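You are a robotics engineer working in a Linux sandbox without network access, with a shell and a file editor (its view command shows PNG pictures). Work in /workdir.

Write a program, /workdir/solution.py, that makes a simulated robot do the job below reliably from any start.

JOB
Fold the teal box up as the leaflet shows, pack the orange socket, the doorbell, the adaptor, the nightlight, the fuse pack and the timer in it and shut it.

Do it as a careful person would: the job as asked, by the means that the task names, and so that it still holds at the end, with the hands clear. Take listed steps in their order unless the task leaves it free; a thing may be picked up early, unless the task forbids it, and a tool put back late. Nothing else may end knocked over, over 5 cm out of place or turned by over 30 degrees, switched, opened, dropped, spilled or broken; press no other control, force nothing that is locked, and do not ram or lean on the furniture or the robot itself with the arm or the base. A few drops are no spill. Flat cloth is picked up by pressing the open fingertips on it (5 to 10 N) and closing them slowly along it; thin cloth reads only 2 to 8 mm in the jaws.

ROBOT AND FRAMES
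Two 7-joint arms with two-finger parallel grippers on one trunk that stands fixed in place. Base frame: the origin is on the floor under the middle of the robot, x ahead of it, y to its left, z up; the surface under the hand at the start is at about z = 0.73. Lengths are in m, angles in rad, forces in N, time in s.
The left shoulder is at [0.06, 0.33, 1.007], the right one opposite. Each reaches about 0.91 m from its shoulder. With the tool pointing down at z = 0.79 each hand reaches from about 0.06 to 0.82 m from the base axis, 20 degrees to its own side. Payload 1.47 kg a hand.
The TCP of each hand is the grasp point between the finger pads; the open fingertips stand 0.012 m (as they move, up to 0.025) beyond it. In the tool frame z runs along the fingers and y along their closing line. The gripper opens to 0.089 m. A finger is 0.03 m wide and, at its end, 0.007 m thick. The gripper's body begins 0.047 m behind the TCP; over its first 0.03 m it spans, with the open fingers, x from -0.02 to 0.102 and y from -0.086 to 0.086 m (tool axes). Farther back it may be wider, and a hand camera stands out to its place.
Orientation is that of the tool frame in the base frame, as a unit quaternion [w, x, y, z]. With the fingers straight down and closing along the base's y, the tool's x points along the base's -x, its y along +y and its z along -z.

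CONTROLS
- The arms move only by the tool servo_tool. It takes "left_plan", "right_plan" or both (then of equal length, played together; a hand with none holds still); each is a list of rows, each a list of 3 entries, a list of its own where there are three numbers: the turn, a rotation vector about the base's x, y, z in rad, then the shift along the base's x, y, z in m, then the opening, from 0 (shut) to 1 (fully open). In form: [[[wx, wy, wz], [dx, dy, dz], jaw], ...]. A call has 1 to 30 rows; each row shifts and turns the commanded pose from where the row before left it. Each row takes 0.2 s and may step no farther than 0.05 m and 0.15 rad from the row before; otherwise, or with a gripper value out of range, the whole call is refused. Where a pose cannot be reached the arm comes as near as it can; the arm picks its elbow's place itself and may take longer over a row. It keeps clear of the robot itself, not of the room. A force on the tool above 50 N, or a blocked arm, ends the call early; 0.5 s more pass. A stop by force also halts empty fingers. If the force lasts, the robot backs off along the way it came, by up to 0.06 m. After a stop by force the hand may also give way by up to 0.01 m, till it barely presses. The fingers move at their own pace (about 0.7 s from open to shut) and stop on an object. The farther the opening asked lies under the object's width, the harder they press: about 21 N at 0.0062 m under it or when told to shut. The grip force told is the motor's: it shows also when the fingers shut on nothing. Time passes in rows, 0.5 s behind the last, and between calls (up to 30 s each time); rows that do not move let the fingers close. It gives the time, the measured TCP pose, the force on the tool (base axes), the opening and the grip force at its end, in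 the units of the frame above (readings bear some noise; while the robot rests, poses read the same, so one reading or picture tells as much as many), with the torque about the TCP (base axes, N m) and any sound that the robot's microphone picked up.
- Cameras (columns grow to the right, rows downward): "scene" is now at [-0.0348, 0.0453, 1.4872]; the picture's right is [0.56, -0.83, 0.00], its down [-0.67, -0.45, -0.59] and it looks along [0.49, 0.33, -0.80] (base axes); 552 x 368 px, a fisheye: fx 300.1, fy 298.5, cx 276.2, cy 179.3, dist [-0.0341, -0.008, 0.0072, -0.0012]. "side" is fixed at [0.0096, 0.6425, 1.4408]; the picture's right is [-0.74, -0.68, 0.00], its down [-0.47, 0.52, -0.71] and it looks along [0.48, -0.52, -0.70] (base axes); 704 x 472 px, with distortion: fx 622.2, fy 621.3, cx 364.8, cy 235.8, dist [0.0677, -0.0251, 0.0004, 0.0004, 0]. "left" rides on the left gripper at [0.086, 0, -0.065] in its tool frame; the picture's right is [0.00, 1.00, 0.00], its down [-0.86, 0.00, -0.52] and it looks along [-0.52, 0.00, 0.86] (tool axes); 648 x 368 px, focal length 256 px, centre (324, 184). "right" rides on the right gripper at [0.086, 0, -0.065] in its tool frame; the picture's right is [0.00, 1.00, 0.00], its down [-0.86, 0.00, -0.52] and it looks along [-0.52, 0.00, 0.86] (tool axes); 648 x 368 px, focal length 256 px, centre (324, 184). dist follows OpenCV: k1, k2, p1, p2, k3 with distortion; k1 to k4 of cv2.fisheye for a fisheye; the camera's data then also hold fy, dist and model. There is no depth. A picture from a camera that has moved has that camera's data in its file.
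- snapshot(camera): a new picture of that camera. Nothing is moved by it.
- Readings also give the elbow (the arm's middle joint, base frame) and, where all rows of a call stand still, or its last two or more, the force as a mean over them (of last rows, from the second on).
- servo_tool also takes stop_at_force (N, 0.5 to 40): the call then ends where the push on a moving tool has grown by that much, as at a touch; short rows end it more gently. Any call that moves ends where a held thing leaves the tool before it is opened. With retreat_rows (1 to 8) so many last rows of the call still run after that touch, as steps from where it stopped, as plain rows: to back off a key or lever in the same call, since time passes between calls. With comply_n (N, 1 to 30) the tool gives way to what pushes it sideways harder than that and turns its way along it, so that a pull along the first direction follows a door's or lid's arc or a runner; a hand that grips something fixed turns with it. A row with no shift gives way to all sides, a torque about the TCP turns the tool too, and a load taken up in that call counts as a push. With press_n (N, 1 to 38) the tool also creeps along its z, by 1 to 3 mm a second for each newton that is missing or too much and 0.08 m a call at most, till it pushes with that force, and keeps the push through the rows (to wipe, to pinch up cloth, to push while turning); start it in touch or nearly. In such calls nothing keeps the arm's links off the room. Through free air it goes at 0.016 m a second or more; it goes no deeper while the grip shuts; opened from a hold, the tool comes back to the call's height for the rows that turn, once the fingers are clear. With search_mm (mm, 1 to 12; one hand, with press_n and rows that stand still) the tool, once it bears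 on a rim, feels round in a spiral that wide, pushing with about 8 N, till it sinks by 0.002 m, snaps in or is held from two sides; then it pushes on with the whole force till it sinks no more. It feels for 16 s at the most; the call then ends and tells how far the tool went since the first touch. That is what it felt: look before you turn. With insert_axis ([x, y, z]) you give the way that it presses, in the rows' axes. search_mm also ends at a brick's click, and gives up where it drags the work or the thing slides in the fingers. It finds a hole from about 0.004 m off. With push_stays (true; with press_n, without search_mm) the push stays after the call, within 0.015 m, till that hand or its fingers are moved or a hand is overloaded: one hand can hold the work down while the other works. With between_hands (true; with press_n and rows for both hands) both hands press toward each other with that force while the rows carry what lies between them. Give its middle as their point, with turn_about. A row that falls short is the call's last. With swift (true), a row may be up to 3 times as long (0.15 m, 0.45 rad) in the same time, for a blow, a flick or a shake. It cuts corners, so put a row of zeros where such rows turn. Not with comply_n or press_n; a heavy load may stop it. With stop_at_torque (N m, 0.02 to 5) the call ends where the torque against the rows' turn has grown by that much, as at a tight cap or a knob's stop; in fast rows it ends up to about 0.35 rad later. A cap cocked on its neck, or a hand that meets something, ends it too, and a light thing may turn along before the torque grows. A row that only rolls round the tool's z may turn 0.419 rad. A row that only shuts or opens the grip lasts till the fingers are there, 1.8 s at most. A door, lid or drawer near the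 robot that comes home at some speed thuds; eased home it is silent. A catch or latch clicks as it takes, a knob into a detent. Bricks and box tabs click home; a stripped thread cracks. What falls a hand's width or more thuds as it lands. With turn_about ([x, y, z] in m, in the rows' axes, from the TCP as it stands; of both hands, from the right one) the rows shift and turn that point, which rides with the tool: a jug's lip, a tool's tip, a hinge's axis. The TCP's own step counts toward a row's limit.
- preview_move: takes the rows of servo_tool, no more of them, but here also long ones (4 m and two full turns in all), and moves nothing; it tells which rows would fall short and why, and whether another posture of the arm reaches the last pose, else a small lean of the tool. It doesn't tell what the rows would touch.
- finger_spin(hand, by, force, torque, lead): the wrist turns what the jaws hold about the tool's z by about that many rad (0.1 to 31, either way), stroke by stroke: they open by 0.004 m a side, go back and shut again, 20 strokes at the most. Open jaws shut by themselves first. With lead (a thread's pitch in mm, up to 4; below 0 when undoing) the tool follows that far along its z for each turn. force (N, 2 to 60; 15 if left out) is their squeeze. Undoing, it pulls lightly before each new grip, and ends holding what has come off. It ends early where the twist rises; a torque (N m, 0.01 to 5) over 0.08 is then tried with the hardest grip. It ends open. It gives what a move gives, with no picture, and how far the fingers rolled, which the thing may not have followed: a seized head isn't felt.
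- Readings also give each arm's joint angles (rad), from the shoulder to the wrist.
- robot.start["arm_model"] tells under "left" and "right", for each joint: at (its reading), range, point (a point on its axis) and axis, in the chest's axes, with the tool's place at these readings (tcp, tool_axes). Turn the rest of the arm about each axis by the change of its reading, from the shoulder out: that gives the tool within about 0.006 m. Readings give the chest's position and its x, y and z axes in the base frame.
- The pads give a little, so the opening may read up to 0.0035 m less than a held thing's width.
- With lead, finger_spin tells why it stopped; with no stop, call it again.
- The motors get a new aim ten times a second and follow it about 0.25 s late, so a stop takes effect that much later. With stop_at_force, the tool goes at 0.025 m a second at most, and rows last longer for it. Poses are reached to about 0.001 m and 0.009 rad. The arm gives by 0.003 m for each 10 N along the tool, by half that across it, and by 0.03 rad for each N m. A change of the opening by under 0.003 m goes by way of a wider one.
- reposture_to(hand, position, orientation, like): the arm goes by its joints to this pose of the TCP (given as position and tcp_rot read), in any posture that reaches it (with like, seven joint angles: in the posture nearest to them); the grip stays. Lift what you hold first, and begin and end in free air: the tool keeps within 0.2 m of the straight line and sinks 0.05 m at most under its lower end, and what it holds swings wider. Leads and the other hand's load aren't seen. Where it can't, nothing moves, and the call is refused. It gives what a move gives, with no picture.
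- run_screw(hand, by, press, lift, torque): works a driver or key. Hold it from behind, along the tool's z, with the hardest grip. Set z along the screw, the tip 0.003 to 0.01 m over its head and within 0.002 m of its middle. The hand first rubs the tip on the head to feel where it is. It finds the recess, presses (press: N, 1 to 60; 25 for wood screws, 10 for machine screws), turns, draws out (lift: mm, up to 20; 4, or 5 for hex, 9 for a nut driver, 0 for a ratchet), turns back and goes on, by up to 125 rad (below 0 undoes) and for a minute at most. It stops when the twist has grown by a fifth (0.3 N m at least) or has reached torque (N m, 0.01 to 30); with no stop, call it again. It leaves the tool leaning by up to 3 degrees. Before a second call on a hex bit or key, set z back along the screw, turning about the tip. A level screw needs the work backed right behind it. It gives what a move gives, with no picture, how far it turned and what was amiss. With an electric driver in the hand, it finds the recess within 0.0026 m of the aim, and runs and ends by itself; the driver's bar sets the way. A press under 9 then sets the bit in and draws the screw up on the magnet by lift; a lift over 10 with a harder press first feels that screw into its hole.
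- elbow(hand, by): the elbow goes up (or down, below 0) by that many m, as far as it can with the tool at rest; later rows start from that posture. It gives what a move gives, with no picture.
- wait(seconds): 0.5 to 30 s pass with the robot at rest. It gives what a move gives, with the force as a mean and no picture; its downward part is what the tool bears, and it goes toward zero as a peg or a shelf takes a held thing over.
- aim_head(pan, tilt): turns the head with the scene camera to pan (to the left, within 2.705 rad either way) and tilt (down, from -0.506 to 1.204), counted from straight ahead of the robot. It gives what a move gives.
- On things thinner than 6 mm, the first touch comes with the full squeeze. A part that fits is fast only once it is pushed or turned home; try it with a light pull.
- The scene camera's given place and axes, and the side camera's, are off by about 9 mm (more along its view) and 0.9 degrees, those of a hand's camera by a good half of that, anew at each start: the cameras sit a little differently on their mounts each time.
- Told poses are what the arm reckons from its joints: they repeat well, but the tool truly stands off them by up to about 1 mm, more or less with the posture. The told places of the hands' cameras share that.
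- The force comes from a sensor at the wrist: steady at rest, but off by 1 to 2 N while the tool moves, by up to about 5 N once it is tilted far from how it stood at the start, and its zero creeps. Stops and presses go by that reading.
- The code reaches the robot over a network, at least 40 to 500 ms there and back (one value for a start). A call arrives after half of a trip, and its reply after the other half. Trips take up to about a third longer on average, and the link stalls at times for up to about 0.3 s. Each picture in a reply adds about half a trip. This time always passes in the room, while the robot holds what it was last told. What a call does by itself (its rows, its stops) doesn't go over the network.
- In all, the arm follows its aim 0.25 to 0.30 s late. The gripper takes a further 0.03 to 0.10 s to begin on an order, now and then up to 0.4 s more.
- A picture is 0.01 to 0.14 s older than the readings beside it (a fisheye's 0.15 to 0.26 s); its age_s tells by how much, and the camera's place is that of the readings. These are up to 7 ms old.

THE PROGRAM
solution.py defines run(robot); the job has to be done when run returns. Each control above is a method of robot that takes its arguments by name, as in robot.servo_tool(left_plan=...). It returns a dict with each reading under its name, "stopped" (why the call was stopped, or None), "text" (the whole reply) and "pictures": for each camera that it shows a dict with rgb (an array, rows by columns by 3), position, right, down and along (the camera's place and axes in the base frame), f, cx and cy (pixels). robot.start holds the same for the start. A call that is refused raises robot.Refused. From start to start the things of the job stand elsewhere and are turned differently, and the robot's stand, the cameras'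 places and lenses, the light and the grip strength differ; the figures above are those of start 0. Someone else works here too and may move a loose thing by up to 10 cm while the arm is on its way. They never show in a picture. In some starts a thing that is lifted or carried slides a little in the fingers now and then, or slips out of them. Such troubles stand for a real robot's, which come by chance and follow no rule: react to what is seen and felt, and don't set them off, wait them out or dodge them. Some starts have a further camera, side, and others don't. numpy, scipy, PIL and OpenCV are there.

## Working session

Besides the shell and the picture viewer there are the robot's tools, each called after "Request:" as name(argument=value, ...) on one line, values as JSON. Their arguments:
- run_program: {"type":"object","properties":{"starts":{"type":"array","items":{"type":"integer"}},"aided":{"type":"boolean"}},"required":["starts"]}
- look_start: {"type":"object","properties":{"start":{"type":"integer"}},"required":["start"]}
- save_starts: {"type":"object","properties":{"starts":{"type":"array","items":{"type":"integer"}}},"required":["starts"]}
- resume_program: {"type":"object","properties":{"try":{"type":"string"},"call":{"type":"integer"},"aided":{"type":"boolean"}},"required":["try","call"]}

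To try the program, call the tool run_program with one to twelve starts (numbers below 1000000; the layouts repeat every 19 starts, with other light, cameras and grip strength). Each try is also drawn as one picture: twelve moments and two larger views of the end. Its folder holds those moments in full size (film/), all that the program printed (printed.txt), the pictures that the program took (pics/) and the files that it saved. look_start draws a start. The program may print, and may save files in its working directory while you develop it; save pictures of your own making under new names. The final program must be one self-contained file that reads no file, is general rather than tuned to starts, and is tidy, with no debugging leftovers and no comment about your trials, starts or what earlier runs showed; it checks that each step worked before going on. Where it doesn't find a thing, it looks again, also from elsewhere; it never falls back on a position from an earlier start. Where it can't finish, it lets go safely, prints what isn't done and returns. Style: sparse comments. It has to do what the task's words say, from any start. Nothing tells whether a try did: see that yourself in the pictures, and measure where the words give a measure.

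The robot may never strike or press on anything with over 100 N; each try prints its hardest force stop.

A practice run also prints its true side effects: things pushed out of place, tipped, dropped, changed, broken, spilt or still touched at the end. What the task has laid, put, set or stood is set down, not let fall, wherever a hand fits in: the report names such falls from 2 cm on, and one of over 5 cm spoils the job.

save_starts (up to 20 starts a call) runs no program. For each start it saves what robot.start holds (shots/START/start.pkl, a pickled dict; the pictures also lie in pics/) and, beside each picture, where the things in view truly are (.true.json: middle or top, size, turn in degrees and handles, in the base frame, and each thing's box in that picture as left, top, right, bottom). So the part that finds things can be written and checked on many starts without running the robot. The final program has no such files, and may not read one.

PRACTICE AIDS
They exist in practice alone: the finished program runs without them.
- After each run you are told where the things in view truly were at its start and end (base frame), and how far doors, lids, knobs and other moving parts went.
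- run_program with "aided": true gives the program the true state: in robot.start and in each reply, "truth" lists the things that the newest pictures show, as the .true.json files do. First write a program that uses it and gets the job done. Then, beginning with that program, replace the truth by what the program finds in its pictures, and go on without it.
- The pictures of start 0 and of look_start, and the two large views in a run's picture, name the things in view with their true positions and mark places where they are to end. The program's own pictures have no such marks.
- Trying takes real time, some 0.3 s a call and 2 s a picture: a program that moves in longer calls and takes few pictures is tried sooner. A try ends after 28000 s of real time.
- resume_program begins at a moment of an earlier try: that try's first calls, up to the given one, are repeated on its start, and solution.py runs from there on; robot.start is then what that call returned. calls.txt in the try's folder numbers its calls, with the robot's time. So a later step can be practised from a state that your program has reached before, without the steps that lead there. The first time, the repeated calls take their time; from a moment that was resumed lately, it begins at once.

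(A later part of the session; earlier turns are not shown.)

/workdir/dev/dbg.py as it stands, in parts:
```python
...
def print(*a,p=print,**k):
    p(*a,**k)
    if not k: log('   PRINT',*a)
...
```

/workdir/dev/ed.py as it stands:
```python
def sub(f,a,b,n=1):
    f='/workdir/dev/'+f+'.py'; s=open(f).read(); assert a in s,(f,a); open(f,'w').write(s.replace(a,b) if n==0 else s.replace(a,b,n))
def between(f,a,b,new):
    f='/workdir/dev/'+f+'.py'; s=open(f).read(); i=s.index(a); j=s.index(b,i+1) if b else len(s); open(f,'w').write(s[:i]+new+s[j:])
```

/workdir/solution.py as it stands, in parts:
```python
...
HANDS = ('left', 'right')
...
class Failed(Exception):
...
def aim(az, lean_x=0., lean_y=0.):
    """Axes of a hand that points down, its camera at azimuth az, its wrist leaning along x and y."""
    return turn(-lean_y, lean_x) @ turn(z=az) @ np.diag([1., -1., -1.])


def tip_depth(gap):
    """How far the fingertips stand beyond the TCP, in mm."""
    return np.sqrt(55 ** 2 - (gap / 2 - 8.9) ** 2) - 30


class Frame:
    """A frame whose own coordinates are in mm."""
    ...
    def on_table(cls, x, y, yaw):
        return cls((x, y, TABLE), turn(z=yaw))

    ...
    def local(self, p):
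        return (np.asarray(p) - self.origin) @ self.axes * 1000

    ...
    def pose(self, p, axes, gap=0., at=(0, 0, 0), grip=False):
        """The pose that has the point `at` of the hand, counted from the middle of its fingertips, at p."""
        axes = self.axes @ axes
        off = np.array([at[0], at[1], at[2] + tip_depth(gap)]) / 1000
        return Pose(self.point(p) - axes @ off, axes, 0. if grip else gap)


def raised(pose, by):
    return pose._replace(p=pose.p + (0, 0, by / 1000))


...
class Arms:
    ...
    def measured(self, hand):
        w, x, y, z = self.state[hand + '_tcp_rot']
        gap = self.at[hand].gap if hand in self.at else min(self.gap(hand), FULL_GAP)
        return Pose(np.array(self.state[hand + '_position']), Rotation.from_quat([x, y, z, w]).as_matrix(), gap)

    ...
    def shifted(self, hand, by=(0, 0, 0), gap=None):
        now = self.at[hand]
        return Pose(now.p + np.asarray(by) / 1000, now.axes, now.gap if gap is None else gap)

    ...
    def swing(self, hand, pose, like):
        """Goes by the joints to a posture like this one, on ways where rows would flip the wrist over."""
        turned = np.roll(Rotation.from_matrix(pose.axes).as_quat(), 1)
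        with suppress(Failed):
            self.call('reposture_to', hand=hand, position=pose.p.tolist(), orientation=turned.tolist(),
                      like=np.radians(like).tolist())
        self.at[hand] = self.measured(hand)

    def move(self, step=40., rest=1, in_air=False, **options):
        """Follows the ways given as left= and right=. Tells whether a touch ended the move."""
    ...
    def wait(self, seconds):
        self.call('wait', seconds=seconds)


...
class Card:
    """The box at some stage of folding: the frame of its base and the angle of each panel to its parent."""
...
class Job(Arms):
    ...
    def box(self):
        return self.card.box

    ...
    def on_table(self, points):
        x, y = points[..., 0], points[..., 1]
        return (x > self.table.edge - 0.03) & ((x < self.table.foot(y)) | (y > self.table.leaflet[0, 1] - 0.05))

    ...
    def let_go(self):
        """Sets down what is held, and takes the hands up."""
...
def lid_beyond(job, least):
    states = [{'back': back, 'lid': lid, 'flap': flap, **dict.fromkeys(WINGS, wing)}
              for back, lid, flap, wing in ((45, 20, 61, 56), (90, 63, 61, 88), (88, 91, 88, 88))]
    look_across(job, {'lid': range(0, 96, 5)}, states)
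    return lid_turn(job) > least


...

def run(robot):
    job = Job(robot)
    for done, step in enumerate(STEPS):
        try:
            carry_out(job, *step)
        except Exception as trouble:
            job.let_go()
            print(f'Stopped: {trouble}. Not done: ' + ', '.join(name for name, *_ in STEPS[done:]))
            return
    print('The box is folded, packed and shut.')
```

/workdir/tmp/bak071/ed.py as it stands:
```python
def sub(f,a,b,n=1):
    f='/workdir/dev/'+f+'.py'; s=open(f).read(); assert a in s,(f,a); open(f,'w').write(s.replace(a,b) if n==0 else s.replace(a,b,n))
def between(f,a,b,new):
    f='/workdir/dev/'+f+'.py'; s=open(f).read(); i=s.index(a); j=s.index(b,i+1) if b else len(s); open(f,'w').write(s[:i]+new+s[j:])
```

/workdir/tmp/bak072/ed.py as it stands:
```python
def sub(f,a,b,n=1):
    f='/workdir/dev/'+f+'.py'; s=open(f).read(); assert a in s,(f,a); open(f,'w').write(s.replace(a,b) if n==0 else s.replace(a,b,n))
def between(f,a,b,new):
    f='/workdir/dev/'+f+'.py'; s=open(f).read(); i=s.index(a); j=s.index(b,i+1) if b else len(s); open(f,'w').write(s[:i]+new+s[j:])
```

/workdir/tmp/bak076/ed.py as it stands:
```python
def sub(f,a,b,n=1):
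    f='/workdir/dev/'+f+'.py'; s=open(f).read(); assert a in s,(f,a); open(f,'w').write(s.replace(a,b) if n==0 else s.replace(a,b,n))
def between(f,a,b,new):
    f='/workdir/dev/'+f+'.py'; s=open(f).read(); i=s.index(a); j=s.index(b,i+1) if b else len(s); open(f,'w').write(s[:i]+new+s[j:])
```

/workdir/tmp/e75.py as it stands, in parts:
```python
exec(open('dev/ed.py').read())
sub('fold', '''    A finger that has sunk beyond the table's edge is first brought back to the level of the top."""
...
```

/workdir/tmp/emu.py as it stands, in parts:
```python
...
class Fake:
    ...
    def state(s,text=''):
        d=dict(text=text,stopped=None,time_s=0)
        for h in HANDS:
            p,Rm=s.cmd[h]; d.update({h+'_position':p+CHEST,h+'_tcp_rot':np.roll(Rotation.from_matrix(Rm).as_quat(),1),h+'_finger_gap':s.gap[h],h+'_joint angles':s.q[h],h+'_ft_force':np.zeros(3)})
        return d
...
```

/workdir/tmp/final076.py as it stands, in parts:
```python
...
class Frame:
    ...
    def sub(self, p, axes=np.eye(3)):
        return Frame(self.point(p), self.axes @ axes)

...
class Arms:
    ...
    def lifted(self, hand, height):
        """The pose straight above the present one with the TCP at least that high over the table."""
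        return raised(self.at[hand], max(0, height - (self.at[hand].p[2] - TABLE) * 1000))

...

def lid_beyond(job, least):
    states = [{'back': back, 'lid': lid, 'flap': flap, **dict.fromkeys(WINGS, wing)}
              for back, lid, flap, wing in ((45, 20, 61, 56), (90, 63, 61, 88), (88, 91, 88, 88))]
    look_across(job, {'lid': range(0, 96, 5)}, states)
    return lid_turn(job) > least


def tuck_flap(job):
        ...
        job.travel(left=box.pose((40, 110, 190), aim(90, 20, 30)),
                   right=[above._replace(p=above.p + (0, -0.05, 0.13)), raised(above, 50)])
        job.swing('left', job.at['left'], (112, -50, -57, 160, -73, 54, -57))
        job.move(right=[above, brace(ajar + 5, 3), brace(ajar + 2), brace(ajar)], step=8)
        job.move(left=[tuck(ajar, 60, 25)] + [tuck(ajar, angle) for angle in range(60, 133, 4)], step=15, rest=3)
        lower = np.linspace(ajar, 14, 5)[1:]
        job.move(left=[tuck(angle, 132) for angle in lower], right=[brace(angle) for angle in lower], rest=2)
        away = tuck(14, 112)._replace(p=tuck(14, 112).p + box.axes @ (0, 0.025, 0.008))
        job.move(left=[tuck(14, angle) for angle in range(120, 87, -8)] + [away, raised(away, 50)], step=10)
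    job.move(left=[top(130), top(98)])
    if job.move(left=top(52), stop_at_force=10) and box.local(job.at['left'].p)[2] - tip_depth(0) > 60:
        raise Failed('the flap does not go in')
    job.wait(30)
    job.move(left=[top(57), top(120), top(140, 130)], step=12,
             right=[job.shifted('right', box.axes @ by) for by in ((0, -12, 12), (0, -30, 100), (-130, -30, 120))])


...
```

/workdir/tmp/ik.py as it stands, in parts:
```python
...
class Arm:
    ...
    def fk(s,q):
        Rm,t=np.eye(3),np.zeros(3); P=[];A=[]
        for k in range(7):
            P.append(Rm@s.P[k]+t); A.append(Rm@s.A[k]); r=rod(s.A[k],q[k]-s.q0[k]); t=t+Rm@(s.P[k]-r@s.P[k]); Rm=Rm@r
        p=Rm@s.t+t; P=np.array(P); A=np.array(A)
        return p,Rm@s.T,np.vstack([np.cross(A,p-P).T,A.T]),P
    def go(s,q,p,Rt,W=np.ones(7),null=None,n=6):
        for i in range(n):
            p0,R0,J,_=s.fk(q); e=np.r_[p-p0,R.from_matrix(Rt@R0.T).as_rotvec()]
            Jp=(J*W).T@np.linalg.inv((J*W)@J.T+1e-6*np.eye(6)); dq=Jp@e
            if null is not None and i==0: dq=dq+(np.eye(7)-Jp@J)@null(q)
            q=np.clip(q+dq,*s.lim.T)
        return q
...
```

```bash
cd /workdir; for r in 071_start160 064_start122 062_start103 071_start150; do echo $r; sed -n '/== 16/,$p' runs/$r/log.txt | cut -c1-260; done; python3 -c "
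import sys; sys.path.insert(0,'tmp')
from ik import *
print(np.degrees(Arm('left').lim))"
```

```text
071_start160
== 16 tuck the flap in call 449 t 1009
[453 1024] tuck_flap:1832 |l [ 48.6 122.6 209.7] e[0.7 0.7 0.1] F[-0.  -0.4 -0.1] g0.0 J[ 61 -45  -1 171 -39  26 -89] |r [  0.3 -56.1 116.6] e[0.3 0.9 0.3] F[ 0.3  0.2 -0.7] g88.8 J[ 18  44  19  80   9  93 124]
[455 1029] tuck_flap:1835 |r [ -0.4 -52.7  66. ] e[-0.4 -0.   1.4] F[0.1 0.4 1.8] g80.8 J[ 19  44  18  87   8  82 122]
[456 1036] tuck_flap:1836 |l [  7.4  73.5 100.1] e[ 0.1  2.1 -0.5] F[-0.9  3.   0. ] g0.0 J[120 -15 -78 154 -82  11 -61]
[457 1038] tuck_flap:1838 |l [ 6.9 76.6 83.1] e[-0.4  1.8 -0.1] F[0.2 2.9 0.7] g0.0 J[125   5 -84 154 -80  -7 -56] |r [ -0.8 -51.6  63.2] e[-0.8 -1.5  1.4] F[ 0.4 -3.6  1.3] g78.8 J[ 20  39  18  95   7  74 122]
[458 1042] tuck_flap:1840 |l [  7.4 106.5 139.3] e[ 0.1  0.2 -0.4] F[ 0.3 -0.4  0.3] g0.0 J[ 145   36 -107  145 -109  -38  -13]
[459 1043] tuck_flap:1841 |l [  1.1  56.  151.9] e[0. 0. 0.] F[ 0.2 -0.5  0. ] g0.0 J[ 105   49  -82  109 -125  -69    5] || left hand out of reach, approached as far as the arm can: row 4 (row 4: the arm would meet the other arm; short by 0.009 m and 0.07 rad
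   PRINT Trouble while trying to tuck the flap in: the left hand cannot reach its place
[460 1045] let_go:1030 |r [  0.1 -50.1  61.5] e[ 0.1  0.  -0.3] F[-0.1 -0.2 -0.9] g86.4 J[ 20  39  18  95   7  74 122]
[461 1046] let_go:1031 |r [ -0.7 -73.4  99.9] e[-0.7 -0.1 -0.5] F[-0.1  0.1 -0.9] g86.4 J[ 19  39  17  87   7  81 123]
[462 1048] let_go:1032 |r [ -0.5 -73.  179.8] e[-0.5  0.3 -0.2] F[ 0.1  0.1 -1.1] g86.4 J[ 19  33  18  83   8  91 124]
[463 1050] let_go:1030 |l [  1.3  56.1 152. ] e[0.2 0.1 0.1] F[ 0.3 -0.6  0.2] g8.0 J[ 105   49  -82  109 -125  -69    5]
[464 1052] let_go:1031 |l [  3.3  58.6 196.8] e[ 0.1  0.6 -0. ] F[ 0.2 -0.6  0.2] g8.0 J[ 107   47  -87  106 -129  -74    8]
[465 1053] let_go:1032 |l [  3.3  58.6 196.6] e[ 0.1  0.6 -0.2] F[ 0.2 -0.7  0.2] g8.0 J[ 107   47  -86  106 -129  -74    8]
[471 1066] look_across:1760 |l [170.6   0.6 194.1] e[ 0.1 -0.2  0.1] F[ 0.2 -0.7  0.2] g88.8 J[  87   72 -108  123 -114  -94  175] |r [-170.3    0.5  191.4] e[-0.3  0.5 -0.6] F[-0.2  0.1 -0.9] g86.4 J[ 10 -16  15 140   7  61 110] || left hand out of reach, app
   fit 473 [375.   -1.5] 90.5 sup((389), 423) 3s  fw=91 wt=87 iw=92 bw=87 l=79 lf=92 ls=90 llw=88 lfe=89 lbe=89 rs=89 rlw=88 rfe=89 rbe=89
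   NOT DONE
[479 1083] tuck_flap:1832 |l [ 48.8 121.7 209.4] e[ 0.8 -0.2 -0.2] F[ 0.3 -0.5 -0.1] g0.0 J[ 175   44 -133  148 -133  -34   12] |r [  0.3 -56.7 116.5] e[0.3 0.3 0.2] F[ 0.2 -0.1 -0.8] g86.4 J[ 19  43  17  80  11  93 122] || left hand out of reach, approached a
[481 1089] tuck_flap:1835 |r [  0.  -50.7  62.4] e[ 0.   0.1 -0.2] F[ 0.   0.2 -0.8] g79.2 J[ 21  40  16  93   9  76 121]
[483 1096] tuck_flap:1836 |l [ 7.1 76.  87.2] e[-0.2  1.7 -0.4] F[0.  4.  1.3] g0.0 J[118  -2 -77 154 -77  -2 -61]
[484 1098] tuck_flap:1838 |l [ 7.5 76.1 83.4] e[0.2 1.2 0.2] F[-0.1  3.5  0.6] g0.0 J[118   2 -77 154 -77  -5 -60] |r [  0.2 -52.4  62.7] e[ 0.2 -2.2  0.9] F[-0.4 -4.  -1. ] g78.8 J[ 21  38  16  95   8  73 122]
[485 1102] tuck_flap:1840 |l [  7.5 105.7 139.6] e[ 0.2 -0.6 -0.1] F[ 0.2 -0.3  0.4] g0.0 J[110 -31 -59 158 -73  27 -67]
[486 1104] tuck_flap:1841 |l [  0.3  47.4 123. ] e[ 0.3 -0.6  0.7] F[ 0.2 -1.   0.3] g0.0 J[ 146  -29  -92  133  -37   52 -101]
[487 1106] tuck_flap:1842 |l [ 0.  48.3 76.7] e[0.  0.3 0.4] F[-0.5 -0.1  2.7] g0.0 J[ 156  -31 -105  135  -44   46  -97]
[489 1142] tuck_flap:1845 |l [130.4  47.4 164.2] e[ 0.4 -0.6 -0.1] F[-0.  -0.5  0.5] g0.0 J[ 104  -45  -62  147  -43   66 -107] |r [-129.4  -79.2  181.7] e[ 0.6  0.9 -0.1] F[-0.1  0.  -1. ] g78.0 J[ 10  22  13  98   7  89 111]
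[493 1154] look_across:1760 |l [169.6  -0.1 191.9] e[-0.4 -0.1 -0.1] F[ 0.1 -0.7  0.5] g88.8 J[ 29 -19  -1 144  -1  55 118] |r [-169.4    0.8  191.5] e[ 0.6  0.8 -0.5] F[-0.3 -0.2 -1.2] g88.8 J[ 10 -20  16 144   6  56 111]
   fit 495 [373.9  -0.3] 90.3 sup((486), 529) 3s  fw=90 wt=87 iw=92 bw=87 l=92 lf=94 ls=90 llw=88 lfe=89 lbe=89 rs=89 rlw=88 rfe=89 rbe=89
== END 495 1154.1
064_start122
== 16 tuck the flap in call 505 t 1107
[511 1124] tuck_flap:1778 |l [ 47.8 120.1 210.7] e[-0.1 -1.8  1.1] F[ 0.2 -0.4 -0.2] g0.0 J[ 66 -45  -5 170 -43  30 -84] |r [  0.2 -56.7 116.3] e[ 0.2  0.3 -0. ] F[-2.9 -0.7 -0.5] g88.8 J[ 18  43  20  81   9  92 123] || right hand out of reach, approached as f
[513 1129] tuck_flap:1781 |r [  0.2 -52.9  65.3] e[ 0.2 -0.2  0.7] F[-2.4 -0.9  2.2] g81.5 J[ 19  43  19  88   8  82 122]
[514 1136] tuck_flap:1782 |l [ 7.2 72.8 99.6] e[-0.1  1.3 -1. ] F[ 0.9  2.9 -0.1] g0.0 J[119 -14 -75 155 -80  11 -60]
[515 1138] tuck_flap:1784 |l [ 7.2 76.2 81.7] e[-0.1  1.3 -1.5] F[ 0.1  3.2 -0.3] g0.0 J[122   2 -80 153 -83  -3 -52] |r [  0.4 -51.7  63.3] e[ 0.4 -1.6  1.5] F[-2.6 -3.6  3.3] g77.3 J[ 20  38  18  96   7  73 123]
[516 1141] tuck_flap:1786 |l [  6.7 105.9 138.5] e[-0.6 -0.4 -1.2] F[-0.1 -0.6 -0.2] g0.0 J[111 -32 -59 159 -74  29 -64]
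[517 1143] tuck_flap:1787 |l [ -0.7  48.  121.9] e[-0.7  0.  -0.4] F[ 0.2 -0.2 -0.3] g0.0 J[147 -29 -92 134 -38  52 -98]
[519 1146] tuck_flap:1788 |l [ -0.7  47.9 103.2] e[0. 0. 0.] F[ 1.1 -0.2  2.1] g0.0 J[150 -30 -97 135 -41  50 -97] || touch
   PRINT Trouble while trying to tuck the flap in: the flap does not go in
[520 1148] let_go:1006 |r [  0.3 -50.3  61.3] e[ 0.3 -0.2 -0.5] F[-2.6 -0.6 -0.2] g86.8 J[ 20  38  18  96   7  73 123]
[521 1150] let_go:1007 |r [ -0.6 -73.5  99.7] e[-0.6 -0.1 -0.7] F[-2.5 -0.5 -0.2] g86.8 J[ 19  38  18  89   7  80 123]
[522 1152] let_go:1008 |r [  0.2 -73.  179.4] e[ 0.2  0.3 -0.6] F[-2.4 -0.8 -0.5] g86.8 J[ 19  33  18  84   8  91 124]
[523 1153] let_go:1006 |l [ -1.4  47.1 103.9] e[-0.7 -0.8  0.7] F[-1.4 -0.4  2.1] g8.1 J[150 -30 -97 134 -41  50 -97]
[524 1155] let_go:1007 |l [ -0.4  47.1 147.7] e[ 0.5 -0.8 -0.5] F[ 0.6 -0.3 -0.6] g8.1 J[141 -30 -85 133 -36  56 -99]
[525 1157] let_go:1008 |l [  0.1  47.7 179.4] e[ 1.  -0.2 -0.6] F[ 0.3  0.1 -0.4] g8.1 J[ 137  -30  -78  130  -34   61 -100]
[530 1171] look_across:1706 |l [170.4  -0.6 191.1] e[ 0.4 -0.6 -0.9] F[ 0.1 -0.1 -0.1] g88.8 J[  2 -23  24 145  11  57 110] |r [-170.2    0.3  191.4] e[-0.2  0.3 -0.6] F[-1.9 -0.3  0.2] g86.8 J[ 10 -21  16 145   7  55 110] || left hand out of reach, approached
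   fit 532 [367.9  -1.3] 90.7 sup((457), 498) 3s  err [-0.3 -0.9] -0.3 l=83/83
   NOT DONE
[535 1185] tuck_flap:1778 |l [ 47.  123.1 210.3] e[-0.9  1.2  0.7] F[ 0.3 -0.4 -0.3] g0.0 J[ 62 -45   1 171 -37  28 -88] |r [  0.1 -57.9 116.3] e[ 0.1 -0.9 -0. ] F[-3.  -0.9 -0.2] g86.8 J[ 19  42  19  82  10  92 123]
[537 1189] tuck_flap:1781 |r [ -0.3 -49.7  61.8] e[-0.3  0.5 -0. ] F[-2.9 -0.7  0. ] g79.2 J[ 19  38  19  97   7  73 123]
[539 1197] tuck_flap:1782 |l [ 7.1 77.6 81.5] e[-0.2  2.7 -1.7] F[0.7 4.7 0.5] g0.0 J[111   1 -69 153 -85  -3 -51]
[540 1199] tuck_flap:1784 |l [ 7.1 77.6 81.6] e[-0.2  2.7 -1.6] F[0.6 4.7 0.6] g0.0 J[111   1 -69 153 -85  -3 -51] |r [ -0.4 -52.7  62.1] e[-0.4 -2.5  0.3] F[-3.2 -5.1 -1.6] g80.1 J[ 19  38  19  97   7  73 123]
[541 1203] tuck_flap:1786 |l [  6.9 106.3 138.7] e[-0.4 -0.1 -1. ] F[ 0.2 -0.7 -0.3] g0.0 J[109 -30 -56 159 -72  27 -66]
[542 1205] tuck_flap:1787 |l [  0.2  48.1 122.1] e[ 0.2  0.1 -0.2] F[-0.1 -0.1 -0.3] g0.0 J[ 146  -25  -92  135  -35   50 -102]
[543 1207] tuck_flap:1788 |l [ -0.7  48.3 103.4] e[0. 0. 0.] F[ 0.9 -0.4  1.5] g0.0 J[ 151  -26  -97  136  -37   47 -100] || touch
   PRINT Trouble while trying to tuck the flap in: the flap does not go in
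[544 1208] let_go:1006 |r [  0.3 -50.2  62.1] e[ 0.3 -0.   0.3] F[-2.8 -0.7  0. ] g87.1 J[ 19  38  19  97   7  73 123]
[545 1210] let_go:1007 |r [  0.9 -72.6 100.7] e[0.9 0.8 0.3] F[-3.  -0.9  0. ] g87.1 J[ 19  38  19  90   7  80 123]
[546 1212] let_go:1008 |r [  1.  -73.  180.5] e[1.  0.4 0.5] F[-2.8 -0.8  0.1] g87.1 J[ 19  32  19  85   8  90 125]
[547 1213] let_go:1006 |l [ -0.4  48.  103.9] e[ 0.3 -0.3  0.5] F[ 0.1 -0.3  1.7] g8.1 J[ 150  -26  -97  135  -36   48 -101]
[548 1215] let_go:1007 |l [  0.2  48.3 148.1] e[ 1.1 -0.3 -0.3] F[-0.  -0.3 -0.6] g8.1 J[ 140  -26  -85  133  -33   54 -103]
[549 1217] let_go:1008 |l [  0.2  48.8 179.7] e[ 1.1  0.2 -0.3] F[ 0.3 -0.1 -0.1] g8.1 J[ 135  -28  -77  131  -31   60 -103]
[553 1230] look_across:1706 |l [170.5   0.4 191.6] e[ 0.5  0.4 -0.4] F[ 0.2 -0.4 -0.5] g88.8 J[ 22 -21   6 146   2  56 117] |r [-169.     0.5  192.1] e[1.  0.5 0.1] F[-1.9 -0.3  0.4] g87.1 J[  9 -21  18 145   8  56 110]
   fit 555 [367.8  -0.9] 90.3 sup((453), 495) 3s  err [-0.9 -0.8] 0.3 l=83/83
   NOT DONE
[558 1243] tuck_flap:1778 |l [ 49.  123.1 210.6] e[1.1 1.2 1. ] F[ 0.3 -0.2 -0.4] g0.0 J[ 76 -47 -15 169 -53  36 -78] |r [ -0.6 -57.  116.1] e[-0.6 -0.  -0.2] F[-3.  -0.8  0. ] g87.1 J[ 17  42  20  83  10  92 123]
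[560 1248] tuck_flap:1781 |r [ -0.3 -50.4  62.5] e[-0.3 -0.3  0.7] F[-2.8 -0.5  0. ] g79.2 J[ 19  38  19  97   7  73 123]
[562 1256] tuck_flap:1782 |l [ 6.8 77.3 82.4] e[-0.5  2.5 -0.8] F[0.  4.8 0.7] g0.0 J[114   0 -71 154 -84  -2 -54]
[563 1258] tuck_flap:1784 |l [ 6.8 77.2 82.4] e[-0.5  2.4 -0.8] F[0.1 4.9 0.7] g0.0 J[114   0 -71 154 -84  -2 -54] |r [ -1.  -53.   62.4] e[-1.  -2.9  0.6] F[-2.5 -5.1 -1.8] g80.1 J[ 19  38  19  97   6  72 123]
[564 1261] tuck_flap:1786 |l [  7.5 106.1 138.8] e[ 0.2 -0.2 -0.9] F[ 0.9 -0.5 -0.8] g0.0 J[109 -31 -57 159 -72  28 -66]
[565 1263] tuck_flap:1787 |l [ -0.8  47.8 122.6] e[-0.8 -0.2  0.3] F[ 0.1 -0.2 -0.3] g0.0 J[ 146  -25  -92  135  -34   50 -102]
[566 1265] tuck_flap:1788 |l [ -0.8  48.1 103.3] e[0. 0. 0.] F[ 0.7 -0.5  1. ] g0.0 J[ 151  -26  -98  135  -36   47 -101] || touch
   PRINT Trouble while trying to tuck the flap in: the flap does not go in
[567 1267] let_go:1006 |r [ -0.4 -50.5  62.5] e[-0.4 -0.4  0.7] F[-2.8 -0.8  0.1] g87.1 J[ 19  38  19  97   7  73 123]
[568 1269] let_go:1007 |r [ -0.4 -73.  100.9] e[-0.4  0.3  0.5] F[-2.9 -0.6  0. ] g87.1 J[ 18  37  19  90   6  80 123]
[569 1271] let_go:1008 |r [ -0.3 -73.6 180.6] e[-0.3 -0.3  0.6] F[-2.8 -0.6 -0.1] g87.1 J[ 18  32  19  85   8  90 125]
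[570 1272] let_go:1006 |l [ -0.6  48.1 103.8] e[ 0.2 -0.   0.5] F[0.8 0.1 2.5] g7.6 J[ 150  -26  -97  135  -36   47 -101]
[571 1274] let_go:1007 |l [ -0.3  47.4 148.3] e[ 0.6 -0.7  0. ] F[ 0.4 -0.3 -0.7] g8.1 J[ 140  -26  -85  133  -32   54 -103]
[572 1276] let_go:1008 |l [ -0.6  47.8 179.9] e[ 0.3 -0.3 -0.1] F[-0.1 -0.3 -1.1] g8.1 J[ 135  -27  -77  131  -31   60 -103]
[576 1288] look_across:1706 |l [169.7  -0.6 191.7] e[-0.3 -0.6 -0.3] F[-0.  -0.2 -0.4] g88.8 J[ 19 -21   8 145   4  55 115] |r [-170.5    0.4  192.3] e[-0.5  0.4  0.3] F[-2.1 -0.3  0.4] g87.1 J[  8 -22  18 145   8  56 111]
   fit 578 [368.1  -0.4] 90.1 sup((452), 497) 3s  err [-0.4 -1.1] 0.1 l=83/83
   NOT DONE
[582 1303] tuck_flap:1778 |l [ 47.8 122.4 210.8] e[-0.2  0.5  1.2] F[-0.  -0.4 -0.3] g0.0 J[ 74 -47 -13 169 -51  34 -80] |r [  0.4 -57.4 116.9] e[ 0.4 -0.4  0.6] F[-3.3 -0.8 -0.1] g87.1 J[ 29  41   4  82  19  94 118]
[584 1308] tuck_flap:1781 |r [ -0.2 -50.2  62.1] e[-0.2 -0.   0.3] F[-3.  -1.3  0.2] g78.7 J[ 33  36   2  97  17  74 116]
[586 1316] tuck_flap:1782 |l [ 7.5 78.  82.2] e[ 0.2  3.1 -1. ] F[-0.2  4.6  0.1] g0.0 J[114   0 -72 154 -85  -4 -53]
[587 1318] tuck_flap:1784 |l [ 7.5 77.9 82.3] e[ 0.2  3.  -0.9] F[-0.3  4.7  1. ] g0.0 J[114   0 -72 154 -85  -4 -53] |r [ -1.  -52.2  62. ] e[-1.  -2.   0.2] F[-2.5 -5.5 -2. ] g79.5 J[ 33  36   2  97  17  74 116]
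[588 1322] tuck_flap:1786 |l [  7.6 106.2 139.3] e[ 0.3 -0.1 -0.4] F[-0.  -0.1 -0.7] g0.0 J[108 -31 -57 160 -72  28 -67]
[589 1324] tuck_flap:1787 |l [  0.4  47.4 122.5] e[ 0.4 -0.6  0.2] F[-0.1 -0.2 -0.4] g0.0 J[ 145  -27  -92  134  -35   51 -102]
[590 1326] tuck_flap:1788 |l [ 0.4 48.4 86.7] e[0. 0. 0.] F[ 0.9 -0.3  2.8] g0.0 J[ 154  -28 -102  136  -40   46  -99] || touch
   PRINT Trouble while trying to tuck the flap in: the flap does not go in
[591 1328] let_go:1006 |r [ -0.2 -49.7  62.1] e[-0.2  0.5  0.3] F[-3.  -0.8 -0.3] g86.5 J[ 33  36   2  97  17  74 116]
[592 1330] let_go:1007 |r [ -0.8 -72.2 100.7] e[-0.8  1.2  0.3] F[-2.9 -0.9 -0.4] g86.5 J[ 32  36   2  90  16  81 117]
[593 1332] let_go:1008 |r [ -0.4 -72.3 180.2] e[-0.4  1.1  0.2] F[-2.9 -0.8 -0.4] g86.5 J[ 31  31   2  85  16  91 120]
[594 1333] let_go:1006 |l [-0.  47.4 87.5] e[-0.4 -1.   0.8] F[-1.4 -0.3  1.3] g8.1 J[ 154  -28 -102  136  -40   46  -99]
[595 1335] let_go:1007 |l [  0.4  48.  131.3] e[ 0.2 -0.2 -0.4] F[ 0.2 -0.2 -0.4] g8.1 J[ 143  -27  -89  134  -35   52 -102]
[596 1337] let_go:1008 |l [  0.1  47.6 179.4] e[-0.1 -0.6 -0.6] F[ 0.1 -0.1 -0.5] g8.1 J[ 135  -28  -78  131  -32   60 -103]
[600 1349] look_across:1706 |l [169.5  -0.3 191.2] e[-0.5 -0.3 -0.8] F[-0.  -0.3 -0.1] g88.8 J[ 25 -21   2 145   1  55 116] |r [-170.     0.6  192. ] e[-0.   0.6 -0. ] F[-2.3 -0.3  0.2] g86.5 J[ 25 -21   2 145   1  56 116]
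   fit 602 [367.3  -0.8] 90.2 sup((440), 470) 2s  err [-0.8 -1.3] 0.2 l=89/89
== END 602 1349.3
062_start103
== 16 tuck the flap in call 548 t 1096
[552 1110] tuck_flap:1715 |l [ 46.5 123.9 210.7] e[-1.5  2.   1.1] F[ 0.  -0.3  0.4] g0.0 J[ 74 -45 -14 169 -52  33 -80] |r [ -0.2 -56.4 116.2] e[-0.2  0.6 -0.1] F[-0.8 -0.3 -2.5] g88.8 J[ 19  43  17  81  11  93 123]
[554 1115] tuck_flap:1718 |r [ -0.3 -52.6  65.4] e[-0.3  0.1  0.8] F[-0.8  0.1  0.3] g81.6 J[ 20  43  16  88  10  82 121]
[555 1122] tuck_flap:1719 |l [  7.9  73.6 100.1] e[ 0.6  2.2 -0.5] F[-0.1  3.6  1. ] g0.0 J[121 -15 -79 154 -82  11 -62]
[556 1124] tuck_flap:1721 |l [ 7.9 76.6 83.5] e[0.6 1.7 0.3] F[0.2 2.7 0.4] g0.0 J[137 -10 -96 152 -91   5 -52] |r [  0.  -51.9  63.4] e[ 0.  -1.8  1.6] F[-1.7 -2.4  0.5] g79.2 J[ 21  38  16  95   9  74 122]
[558 1128] tuck_flap:1723 |l [  6.8 107.5 139.4] e[-0.5  1.2 -0.3] F[-0.1 -0.3  0.3] g0.0 J[111 -32 -60 158 -75  29 -67]
[559 1130] tuck_flap:1724 |l [ -0.7  49.9 122.8] e[-0.7  1.9  0.5] F[-0.4  0.1  0.4] g0.0 J[ 147  -30  -92  133  -39   53 -100]
[560 1132] tuck_flap:1725 |l [-0.8 49.8 77. ] e[-0.8  1.8  0.7] F[-0.3 -0.   2.4] g0.0 J[ 156  -32 -104  135  -45   47  -96]
[562 1168] tuck_flap:1728 |l [129.4  49.6 164.6] e[-0.6  1.6  0.3] F[-0.1 -0.1  0.5] g0.0 J[ 105  -46  -62  147  -44   66 -107] |r [-130.3  -79.7  182.5] e[-0.3  0.4  0.7] F[-0.3 -0.2 -1.9] g78.8 J[ 11  21  11  98   8  89 111]
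[566 1179] look_across:1643 |l [169.4   1.8 192. ] e[-0.6  1.8 -0. ] F[-0.3 -0.1  0.5] g88.8 J[ 30 -20  -2 144  -1  55 118] |r [-169.7   -0.1  192.1] e[ 0.3 -0.1  0.1] F[ 0.1 -0.1 -0.8] g88.8 J[ 12 -20  14 144   6  56 111]
   fit 568 [375.1  -2.4] 89.5 sup((495), 525) 2s  err [-0.4 -1.1] -0.5 l=92/92
== END 568 1179.3
071_start150
== 16 tuck the flap in call 490 t 1015
[495 1031] tuck_flap:1832 |l [ 48.3 122.5 210.2] e[0.4 0.6 0.6] F[-0.2 -0.9 -1.3] g0.0 J[ 65 -46  -7 170 -43  28 -88] |r [ -0.1 -56.6 116.1] e[-0.1  0.4 -0.2] F[ 0.6 -0.6  0.3] g88.8 J[ 19  43  17  81  11  92 123]
[497 1035] tuck_flap:1835 |r [ -0.3 -53.4  65.1] e[-0.3 -0.7  0.5] F[ 1.3 -0.9  1.9] g81.8 J[ 20  43  16  87  10  82 121]
[498 1042] tuck_flap:1836 |l [ 7.8 72.7 99.4] e[ 0.5  1.2 -1.2] F[-0.5  2.2 -1.4] g0.0 J[122 -17 -81 154 -83  12 -63]
[499 1044] tuck_flap:1838 |l [ 8.  76.7 81.8] e[ 0.7  1.8 -1.4] F[ 1.   3.  -0.5] g0.0 J[136 -14 -94 153 -92   9 -53] |r [ -0.6 -52.6  63.5] e[-0.6 -2.5  1.7] F[ 0.2 -4.3  3.6] g78.5 J[ 21  38  16  95   9  74 122]
[500 1047] tuck_flap:1840 |l [  7.8 106.2 139. ] e[ 0.5 -0.1 -0.7] F[-0.3 -0.8 -1.4] g0.0 J[111 -32 -60 159 -74  28 -69]
[502 1050] tuck_flap:1841 |l [ -0.2  48.  122.2] e[-0.2 -0.  -0.1] F[ 0.4 -0.7 -0.6] g0.0 J[ 146  -30  -92  133  -39   52 -101]
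[503 1053] tuck_flap:1842 |l [-0.1 48.3 76.9] e[-0.1  0.3  0.6] F[ 0.4 -0.4  1.5] g0.0 J[ 155  -32 -104  135  -45   46  -97]
[505 1089] tuck_flap:1845 |l [129.7  48.2 164.8] e[-0.3  0.2  0.5] F[ 0.3 -0.5 -0.8] g0.0 J[ 104  -45  -62  147  -44   66 -109] |r [-130.5  -80.7  182.6] e[-0.5 -0.6  0.8] F[ 0.5 -0.9  0.3] g78.9 J[ 11  22  11  98   8  90 111]
[509 1100] look_across:1760 |l [168.8   0.2 192.3] e[-1.2  0.2  0.3] F[ 0.4 -0.6 -0.7] g88.8 J[ 33 -19  -6 144  -2  55 118] |r [-170.2   -0.9  192.2] e[-0.2 -0.9  0.2] F[ 0.2 -0.8 -0.5] g88.8 J[ 12 -20  14 144   6  56 112]
   fit 511 [375.8  -1.2] 89.0 sup((490), 520) 3s  fw=90 wt=87 iw=92 bw=87 l=93 lf=61 ls=90 llw=88 lfe=89 lbe=89 rs=90 rlw=88 rfe=89 rbe=90
== END 511 1100.2
[[-175.  175.]
 [-116.  118.]
 [-175.  175.]
 [  -3.  181.]
 [-175.  175.]
 [ -95.  178.]
 [-175.  175.]]
```

```bash
cd /workdir; cat > tmp/flip.py <<'E'
import sys; sys.path.insert(0,'tmp')
from ik import *
from scipy.optimize import least_squares
L,Rr=Arm('left'),Arm('right'); C=np.array([0,0,1.007])
qr=np.radians([20,39,18,95,7,74,122])
def pts(a,q):
    p,Rm,J,P=a.fk(q); return np.vstack([P[[3,4,6]],p-.12*Rm[:,2],p])+C
def segd(a,b,c,d):
    t=np.linspace(0,1,9)[:,None]; return np.linalg.norm((a+t*(b-a))[:,None]-(c+t*(d-c)),axis=2).min()
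def aa(q):
    A,B=pts(L,q),pts(Rr,qr); return 1000*min(segd(*A[i:i+2],*B[k:k+2]) for i in range(4) for k in range(4))
q0=np.radians([145,36,-107,145,-109,-38,-13]); p0,R0,_,P=L.fk(q0); print('elbow',(P[3]+C)*1000,'tcp',(p0+C)*1000,aa(q0))
like=np.radians([112,-50,-57,160,-73,54,-57])
for d in ((0,0,0),(0,0,30),(0,0,50),(0,40,30),(0,40,60),(0,80,50),(30,60,50)):
    q=q0
    for k in np.linspace(0,1,12): q=L.go(q,p0+k*np.array(d)/1000,R0,n=3)
    p=p0+np.array(d)/1000
    def err(x):
        p1,R1,_,_=L.fk(x); return np.r_[1000*(p1-p),200*(R1-R0).ravel(),.3*(x-like)]
    q1=least_squares(err,like).x
    way=np.array([L.fk(q+k*(q1-q))[0]-p for k in np.linspace(0,1,11)])*1000
    print(d,np.degrees(q),np.degrees(q1),way.min(0),way.max(0),round(min(aa(q+k*(q1-q)) for k in np.linspace(0,1,11))))
E
python3 tmp/flip.py
```

```text
elbow [ -42.  197. 1253.] tcp [269.   7. 869.] 171.8144211505515
(0, 0, 0) [ 145.   36. -107.  145. -109.  -38.  -13.] [122. -46. -69. 158. -83.  44. -63.] [ -0. -20. -48.] [15.  0.  0.] 141
(0, 0, 30) [ 146.   40. -111.  142. -113.  -44.   -8.] [119. -50. -62. 157. -76.  48. -68.] [ -0. -36. -63.] [24.  0.  0.] 139
(0, 0, 50) [ 147.   42. -114.  139. -116.  -48.   -5.] [118. -52. -58. 156. -72.  52. -71.] [ -0. -48. -70.] [31.  0.  0.] 140
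(0, 40, 30) [ 151.   40. -121.  148. -114.  -45.  -15.] [109. -58. -58. 163. -76.  52. -74.] [ -6. -31. -98.] [18.  0. -0.] 142
(0, 40, 60) [ 151.   43. -124.  145. -118.  -50.  -11.] [109. -62. -53. 161. -70.  57. -77.] [  -0.  -51. -109.] [30.  0. -0.] 130
(0, 80, 50) [ 153.   42. -131.  152. -118.  -49.  -19.] [100. -71. -52. 167. -70.  60. -83.] [ -14.  -47. -133.] [23.  0. -0.] 154
(30, 60, 50) [ 145.   37. -123.  145. -118.  -47.  -18.] [104. -63. -57. 161. -73.  56. -83.] [ -0. -44. -99.] [26.  0. -0.] 109
```

```bash
cd /workdir; cat > tmp/mk255.py <<'E'
import subprocess,sys
subprocess.run('dev/mk from=071_start160:16',shell=True)
src=open('solution.py').read()
src+='''
def run(robot):
    job=Dbg(robot)
    job.at={h:job.measured(h) for h in HANDS}
    job.at['left']=job.at['left']._replace(gap=0.)
    job.card=Card(Frame.on_table(0.3774,0,90.1),job.card.angles); box=job.box
    job.rep('start')
    def top(z, u=0):
        return box.pose((u, 48, z), aim(90))
    try:
        job.move(left=raised(job.at['left'],50))
        import builtins
        keep=job.call
        def call(c,**k):
            try: return keep(c,**k)
            except Failed as e: log('   REFUSED',e); raise
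        job.call=call
        job.swing('left', job.at['left'], (112, -50, -57, 160, -73, 54, -57)); job.rep('swung')
        job.move(left=[top(130), top(98)])
        if job.move(left=top(52), stop_at_force=10) and box.local(job.at['left'].p)[2] - tip_depth(0) > 60:
            raise Failed('the flap does not go in')
        job.wait(30)
        job.move(left=[top(57), top(120), top(140, 130)], step=12,
             right=[job.shifted('right', box.axes @ by) for by in ((0, -12, 12), (0, -30, 100), (-130, -30, 120))])
    except Failed as e: log('FAILED',e); job.let_go()
    log(lid_beyond(job,177.5))
'''
open('solution.py','w').write(src)
E
python3 tmp/mk255.py
```

```text
runs/071_start160 call 449
```

Request:
resume_program(try="076_start255", call=430)

```text
start 255: the program ran to its end; ended at 1033 s after 12 calls; force stops 0; side effects: none; picture: runs/077_start255/film.png
truly, at the start (base frame, m): teal box middle [0.486, -0.1, 0.731], turned -175.0 degrees; orange socket middle [0.351, 0.178, 0.74], turned -78.0 degrees; teal box inside top [0.486, -0.102, 0.733], turned -175.0 degrees; doorbell middle [0.588, 0.111, 0.74], turned -89.0 degrees; adaptor middle [0.427, 0.145, 0.74], turned 151.0 degrees; nightlight middle [0.709, 0.194, 0.74], turned -143.0 degrees; fuse pack middle [0.473, 0.288, 0.74], turned -175.0 degrees; timer middle [0.54, 0.338, 0.74], turned 21.0 degrees; teal box front wall middle [0.478, -0.002, 0.731], turned to -0.0 degrees (shut 90.0, open 0.0); teal box right side middle [0.371, -0.111, 0.731], turned to 0.0 degrees (shut 90.0, open 0.0); teal box wall top middle [0.475, 0.026, 0.731], turned to -0.0 degrees (shut 90.0, open 0.0); teal box right front ear middle [0.362, -0.011, 0.731], turned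 to -0.0 degrees (shut 90.0, open 0.0); teal box inner wall middle [0.473, 0.053, 0.731], turned to -0.0 degrees (shut 90.0, open 0.0); teal box back wall middle [0.495, -0.199, 0.731], turned to -0.0 degrees (shut 90.0, open 0.0); teal box left side middle [0.602, -0.09, 0.731], turned to 0.0 degrees (shut 90.0, open 0.0); teal box left front ear middle [0.593, 0.009, 0.731], turned to -0.0 degrees (shut 90.0, open 0.0)
truly, at the end (base frame, m): teal box middle [0.374, 0.001, 0.731], turned -90.0 degrees; orange socket middle [0.424, -0.033, 0.743], turned 89.0 degrees; teal box inside top [0.376, 0.001, 0.733], turned -90.0 degrees; doorbell middle [0.331, -0.004, 0.743], turned -90.0 degrees; adaptor middle [0.366, -0.053, 0.743], turned 180.0 degrees; nightlight middle [0.424, 0.05, 0.743], turned 179.0 degrees; fuse pack middle [0.372, -0.004, 0.743], turned -90.0 degrees; teal box left lid wing middle [0.377, 0.089, 0.762], turned to 87.8 degrees (shut 90.0, open 0.0); teal box right lid wing middle [0.377, -0.087, 0.762], turned to 87.7 degrees (shut 90.0, open 0.0); teal box left side middle [0.374, 0.093, 0.756], turned to 89.5 degrees (shut 90.0, open 0.0); teal box right side middle [0.374, -0.091, 0.756], turned to 89.2 degrees (shut 90.0, open 0.0); teal box left back ear middle [0.444, 0.065, 0.756], turned to 91.2 degrees (shut 90.0, open 0.0); teal box right back ear middle [0.444, -0.064, 0.756], turned to 90.6 degrees (shut 90.0, open 0.0); teal box left front ear middle [0.303, 0.063, 0.756], turned to 89.6 degrees (shut 90.0, open 0.0); teal box right front ear middle [0.303, -0.062, 0.756], turned to 89.6 degrees (shut 90.0, open 0.0); teal box lid middle [0.38, 0.001, 0.78], turned to 91.7 degrees (shut 90.0, open 0.0)
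truly, parts that move: teal box front wall turns from 90 (shut) to 0 (open) degrees: -0 at the start, -0 to 90.8 on the way, 89.4 at the end; teal box right side turns from 90 (shut) to 0 (open) degrees: 0 at the start, 0 to 137.3 on the way, 89.2 at the end; teal box wall top turns from 90 (shut) to 0 (open) degrees: -0 at the start, -0 to 97.4 on the way, 84.1 at the end; teal box right front ear turns from 90 (shut) to 0 (open) degrees: -0 at the start, -3.9 to 147.3 on the way, 89.6 at the end; teal box inner wall turns from 90 (shut) to 0 (open) degrees: -0 at the start, -0 to 108.7 on the way, 95 at the end; teal box back wall turns from 90 (shut) to 0 (open) degrees: -0 at the start, -0.3 to 90.4 on the way, 88.5 at the end; teal box left side turns from 90 (shut) to 0 (open) degrees: 0 at the start, 0 to 136.4 on the way, 89.5 at the end; teal box left front ear turns from 90 (shut) to 0 (open) degrees: -0 at the start, -2.6 to 146.1 on the way, 89.6 at the end
```

```bash
cd /workdir; cp tmp/final076.py solution.py; cut -c1-330 runs/077*/log.txt
```

```text
[449 976] start |l [  7.4 110.7 139.8] e[0. 0. 0.] F[-0.4 -0.7  0.1] g0.0 J[ 146   37 -108  146 -108  -39  -13] |r [ -0.4 -46.2  62. ] e[0. 0. 0.] F[-0.4  0.7  2. ] g78.8 J[ 32  37   2  95  16  75 116]
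[450 977] run:2089 |l [  6.6 110.4 189.3] e[-0.8 -0.3 -0.5] F[ 0.3 -0.6  0.5] g0.0 J[ 147   43 -114  140 -115  -49   -6]
[451 980] swung |l [  7.4 110.7 189.8] e[0. 0. 0.] F[-0.3 -0.4  0.2] g0.0 J[115 -48 -56 156 -70  48 -71] |r [ -0.4 -46.3  62. ] e[-0.  -0.1  0. ] F[-0.4  0.1  1.9] g78.8 J[ 32  37   2  95  16  75 116]
[452 982] run:2097 |l [  0.6  47.6 122.6] e[ 0.6 -0.4  0.3] F[-0.  -0.6  0.3] g0.0 J[146 -39 -90 132 -48  59 -94]
[453 984] run:2098 |l [ 0.1 48.  76.7] e[ 0.1 -0.   0.4] F[ 0.4 -0.1  2.8] g0.0 J[ 152  -41 -100  133  -54   53  -91]
[455 1020] run:2101 |l [130.1  48.1 164.6] e[0.1 0.1 0.3] F[ 0.5 -0.6  0.8] g0.0 J[ 108  -52  -65  146  -49   71 -104] |r [-129.7  -75.   181.3] e[ 0.6  1.2 -0.7] F[-0.3  0.3  0.4] g88.9 J[ 23  21  -3  98  12  90 107]
[459 1032] look_across:1766 |l [170.1  -0.3 191.9] e[ 0.1 -0.3 -0.1] F[-0.  -0.2  0.9] g88.9 J[ 23 -19   4 144   1  55 116] |r [-169.6    0.8  191.3] e[ 0.4  0.8 -0.7] F[-0.1  0.9  0.4] g88.9 J[ 25 -19   2 144   1  55 116]
   fit 461 [375.   -1.2] 90.2 sup((318), 451) 12s  fw=90 wt=87 iw=92 bw=87 l=93 lf=61 ls=90 llw=88 lfe=89 lbe=89 rs=94 rlw=88 rfe=89 rbe=89
True
```

```bash
cd /workdir; grep -h "lower_lid" runs/071_start*/log.txt | sed -E 's/.*lower_lid:([0-9]+) \|l .* J(\[[^]]*\]) \|r.*/\1 \2/' | tr -d '[]' | awk '{if(!($1 in m)||$7<m[$1])m[$1]=$7} END{for(k in m)print k,m[k]}'
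python3 - <<'E'
exec(open('dev/ed.py').read())
sub('fold','''def lid_beyond(job, least):
    states =''','''def take_tucking_posture(job):
    job.swing('left', job.at['left'], (112, -50, -57, 160, -73, 54, -57))


def unflip_wrist(job):
    """At the flap the left wrist is nearly straight and may come away flipped, its elbow in the right arm's way."""
    if job.state['left_joint angles'][5] < 0:
        job.move(left=job.lifted('left', 190))
        take_tucking_posture(job)


def lid_beyond(job, least):
    unflip_wrist(job)
    states =''')
sub('fold','''        job.swing('left', job.at['left'], (112, -50, -57, 160, -73, 54, -57))
        job.move(right=[above''','''        take_tucking_posture(job)
        job.move(right=[above''')
sub('fold','''[away, raised(away, 50)], step=10)
''','''[away, raised(away, 50)], step=10)
        unflip_wrist(job)
''')
E
dev/final; diff tmp/final076.py solution.py; cp solution.py tmp/final078.py; rm -rf tmp/bak078; cp -r dev tmp/bak078; python3 -m pyflakes solution.py 2>&1 | head
```

```text
1789 76
1790 75
1791 32
1792 15
1796 29
 1902 12174 97491 solution.py
1805a1806,1816
> def take_tucking_posture(job):
>     job.swing('left', job.at['left'], (112, -50, -57, 160, -73, 54, -57))
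> 
> 
> def unflip_wrist(job):
>     """At the flap the left wrist is nearly straight and may come away flipped, its elbow in the right arm's way."""
>     if job.state['left_joint angles'][5] < 0:
>         job.move(left=job.lifted('left', 190))
>         take_tucking_posture(job)
> 
> 
1806a1818
>     unflip_wrist(job)
1836c1848
<         job.swing('left', job.at['left'], (112, -50, -57, 160, -73, 54, -57))
---
>         take_tucking_posture(job)
1842a1855
>         unflip_wrist(job)
python3.13: No module named pyflakes
```

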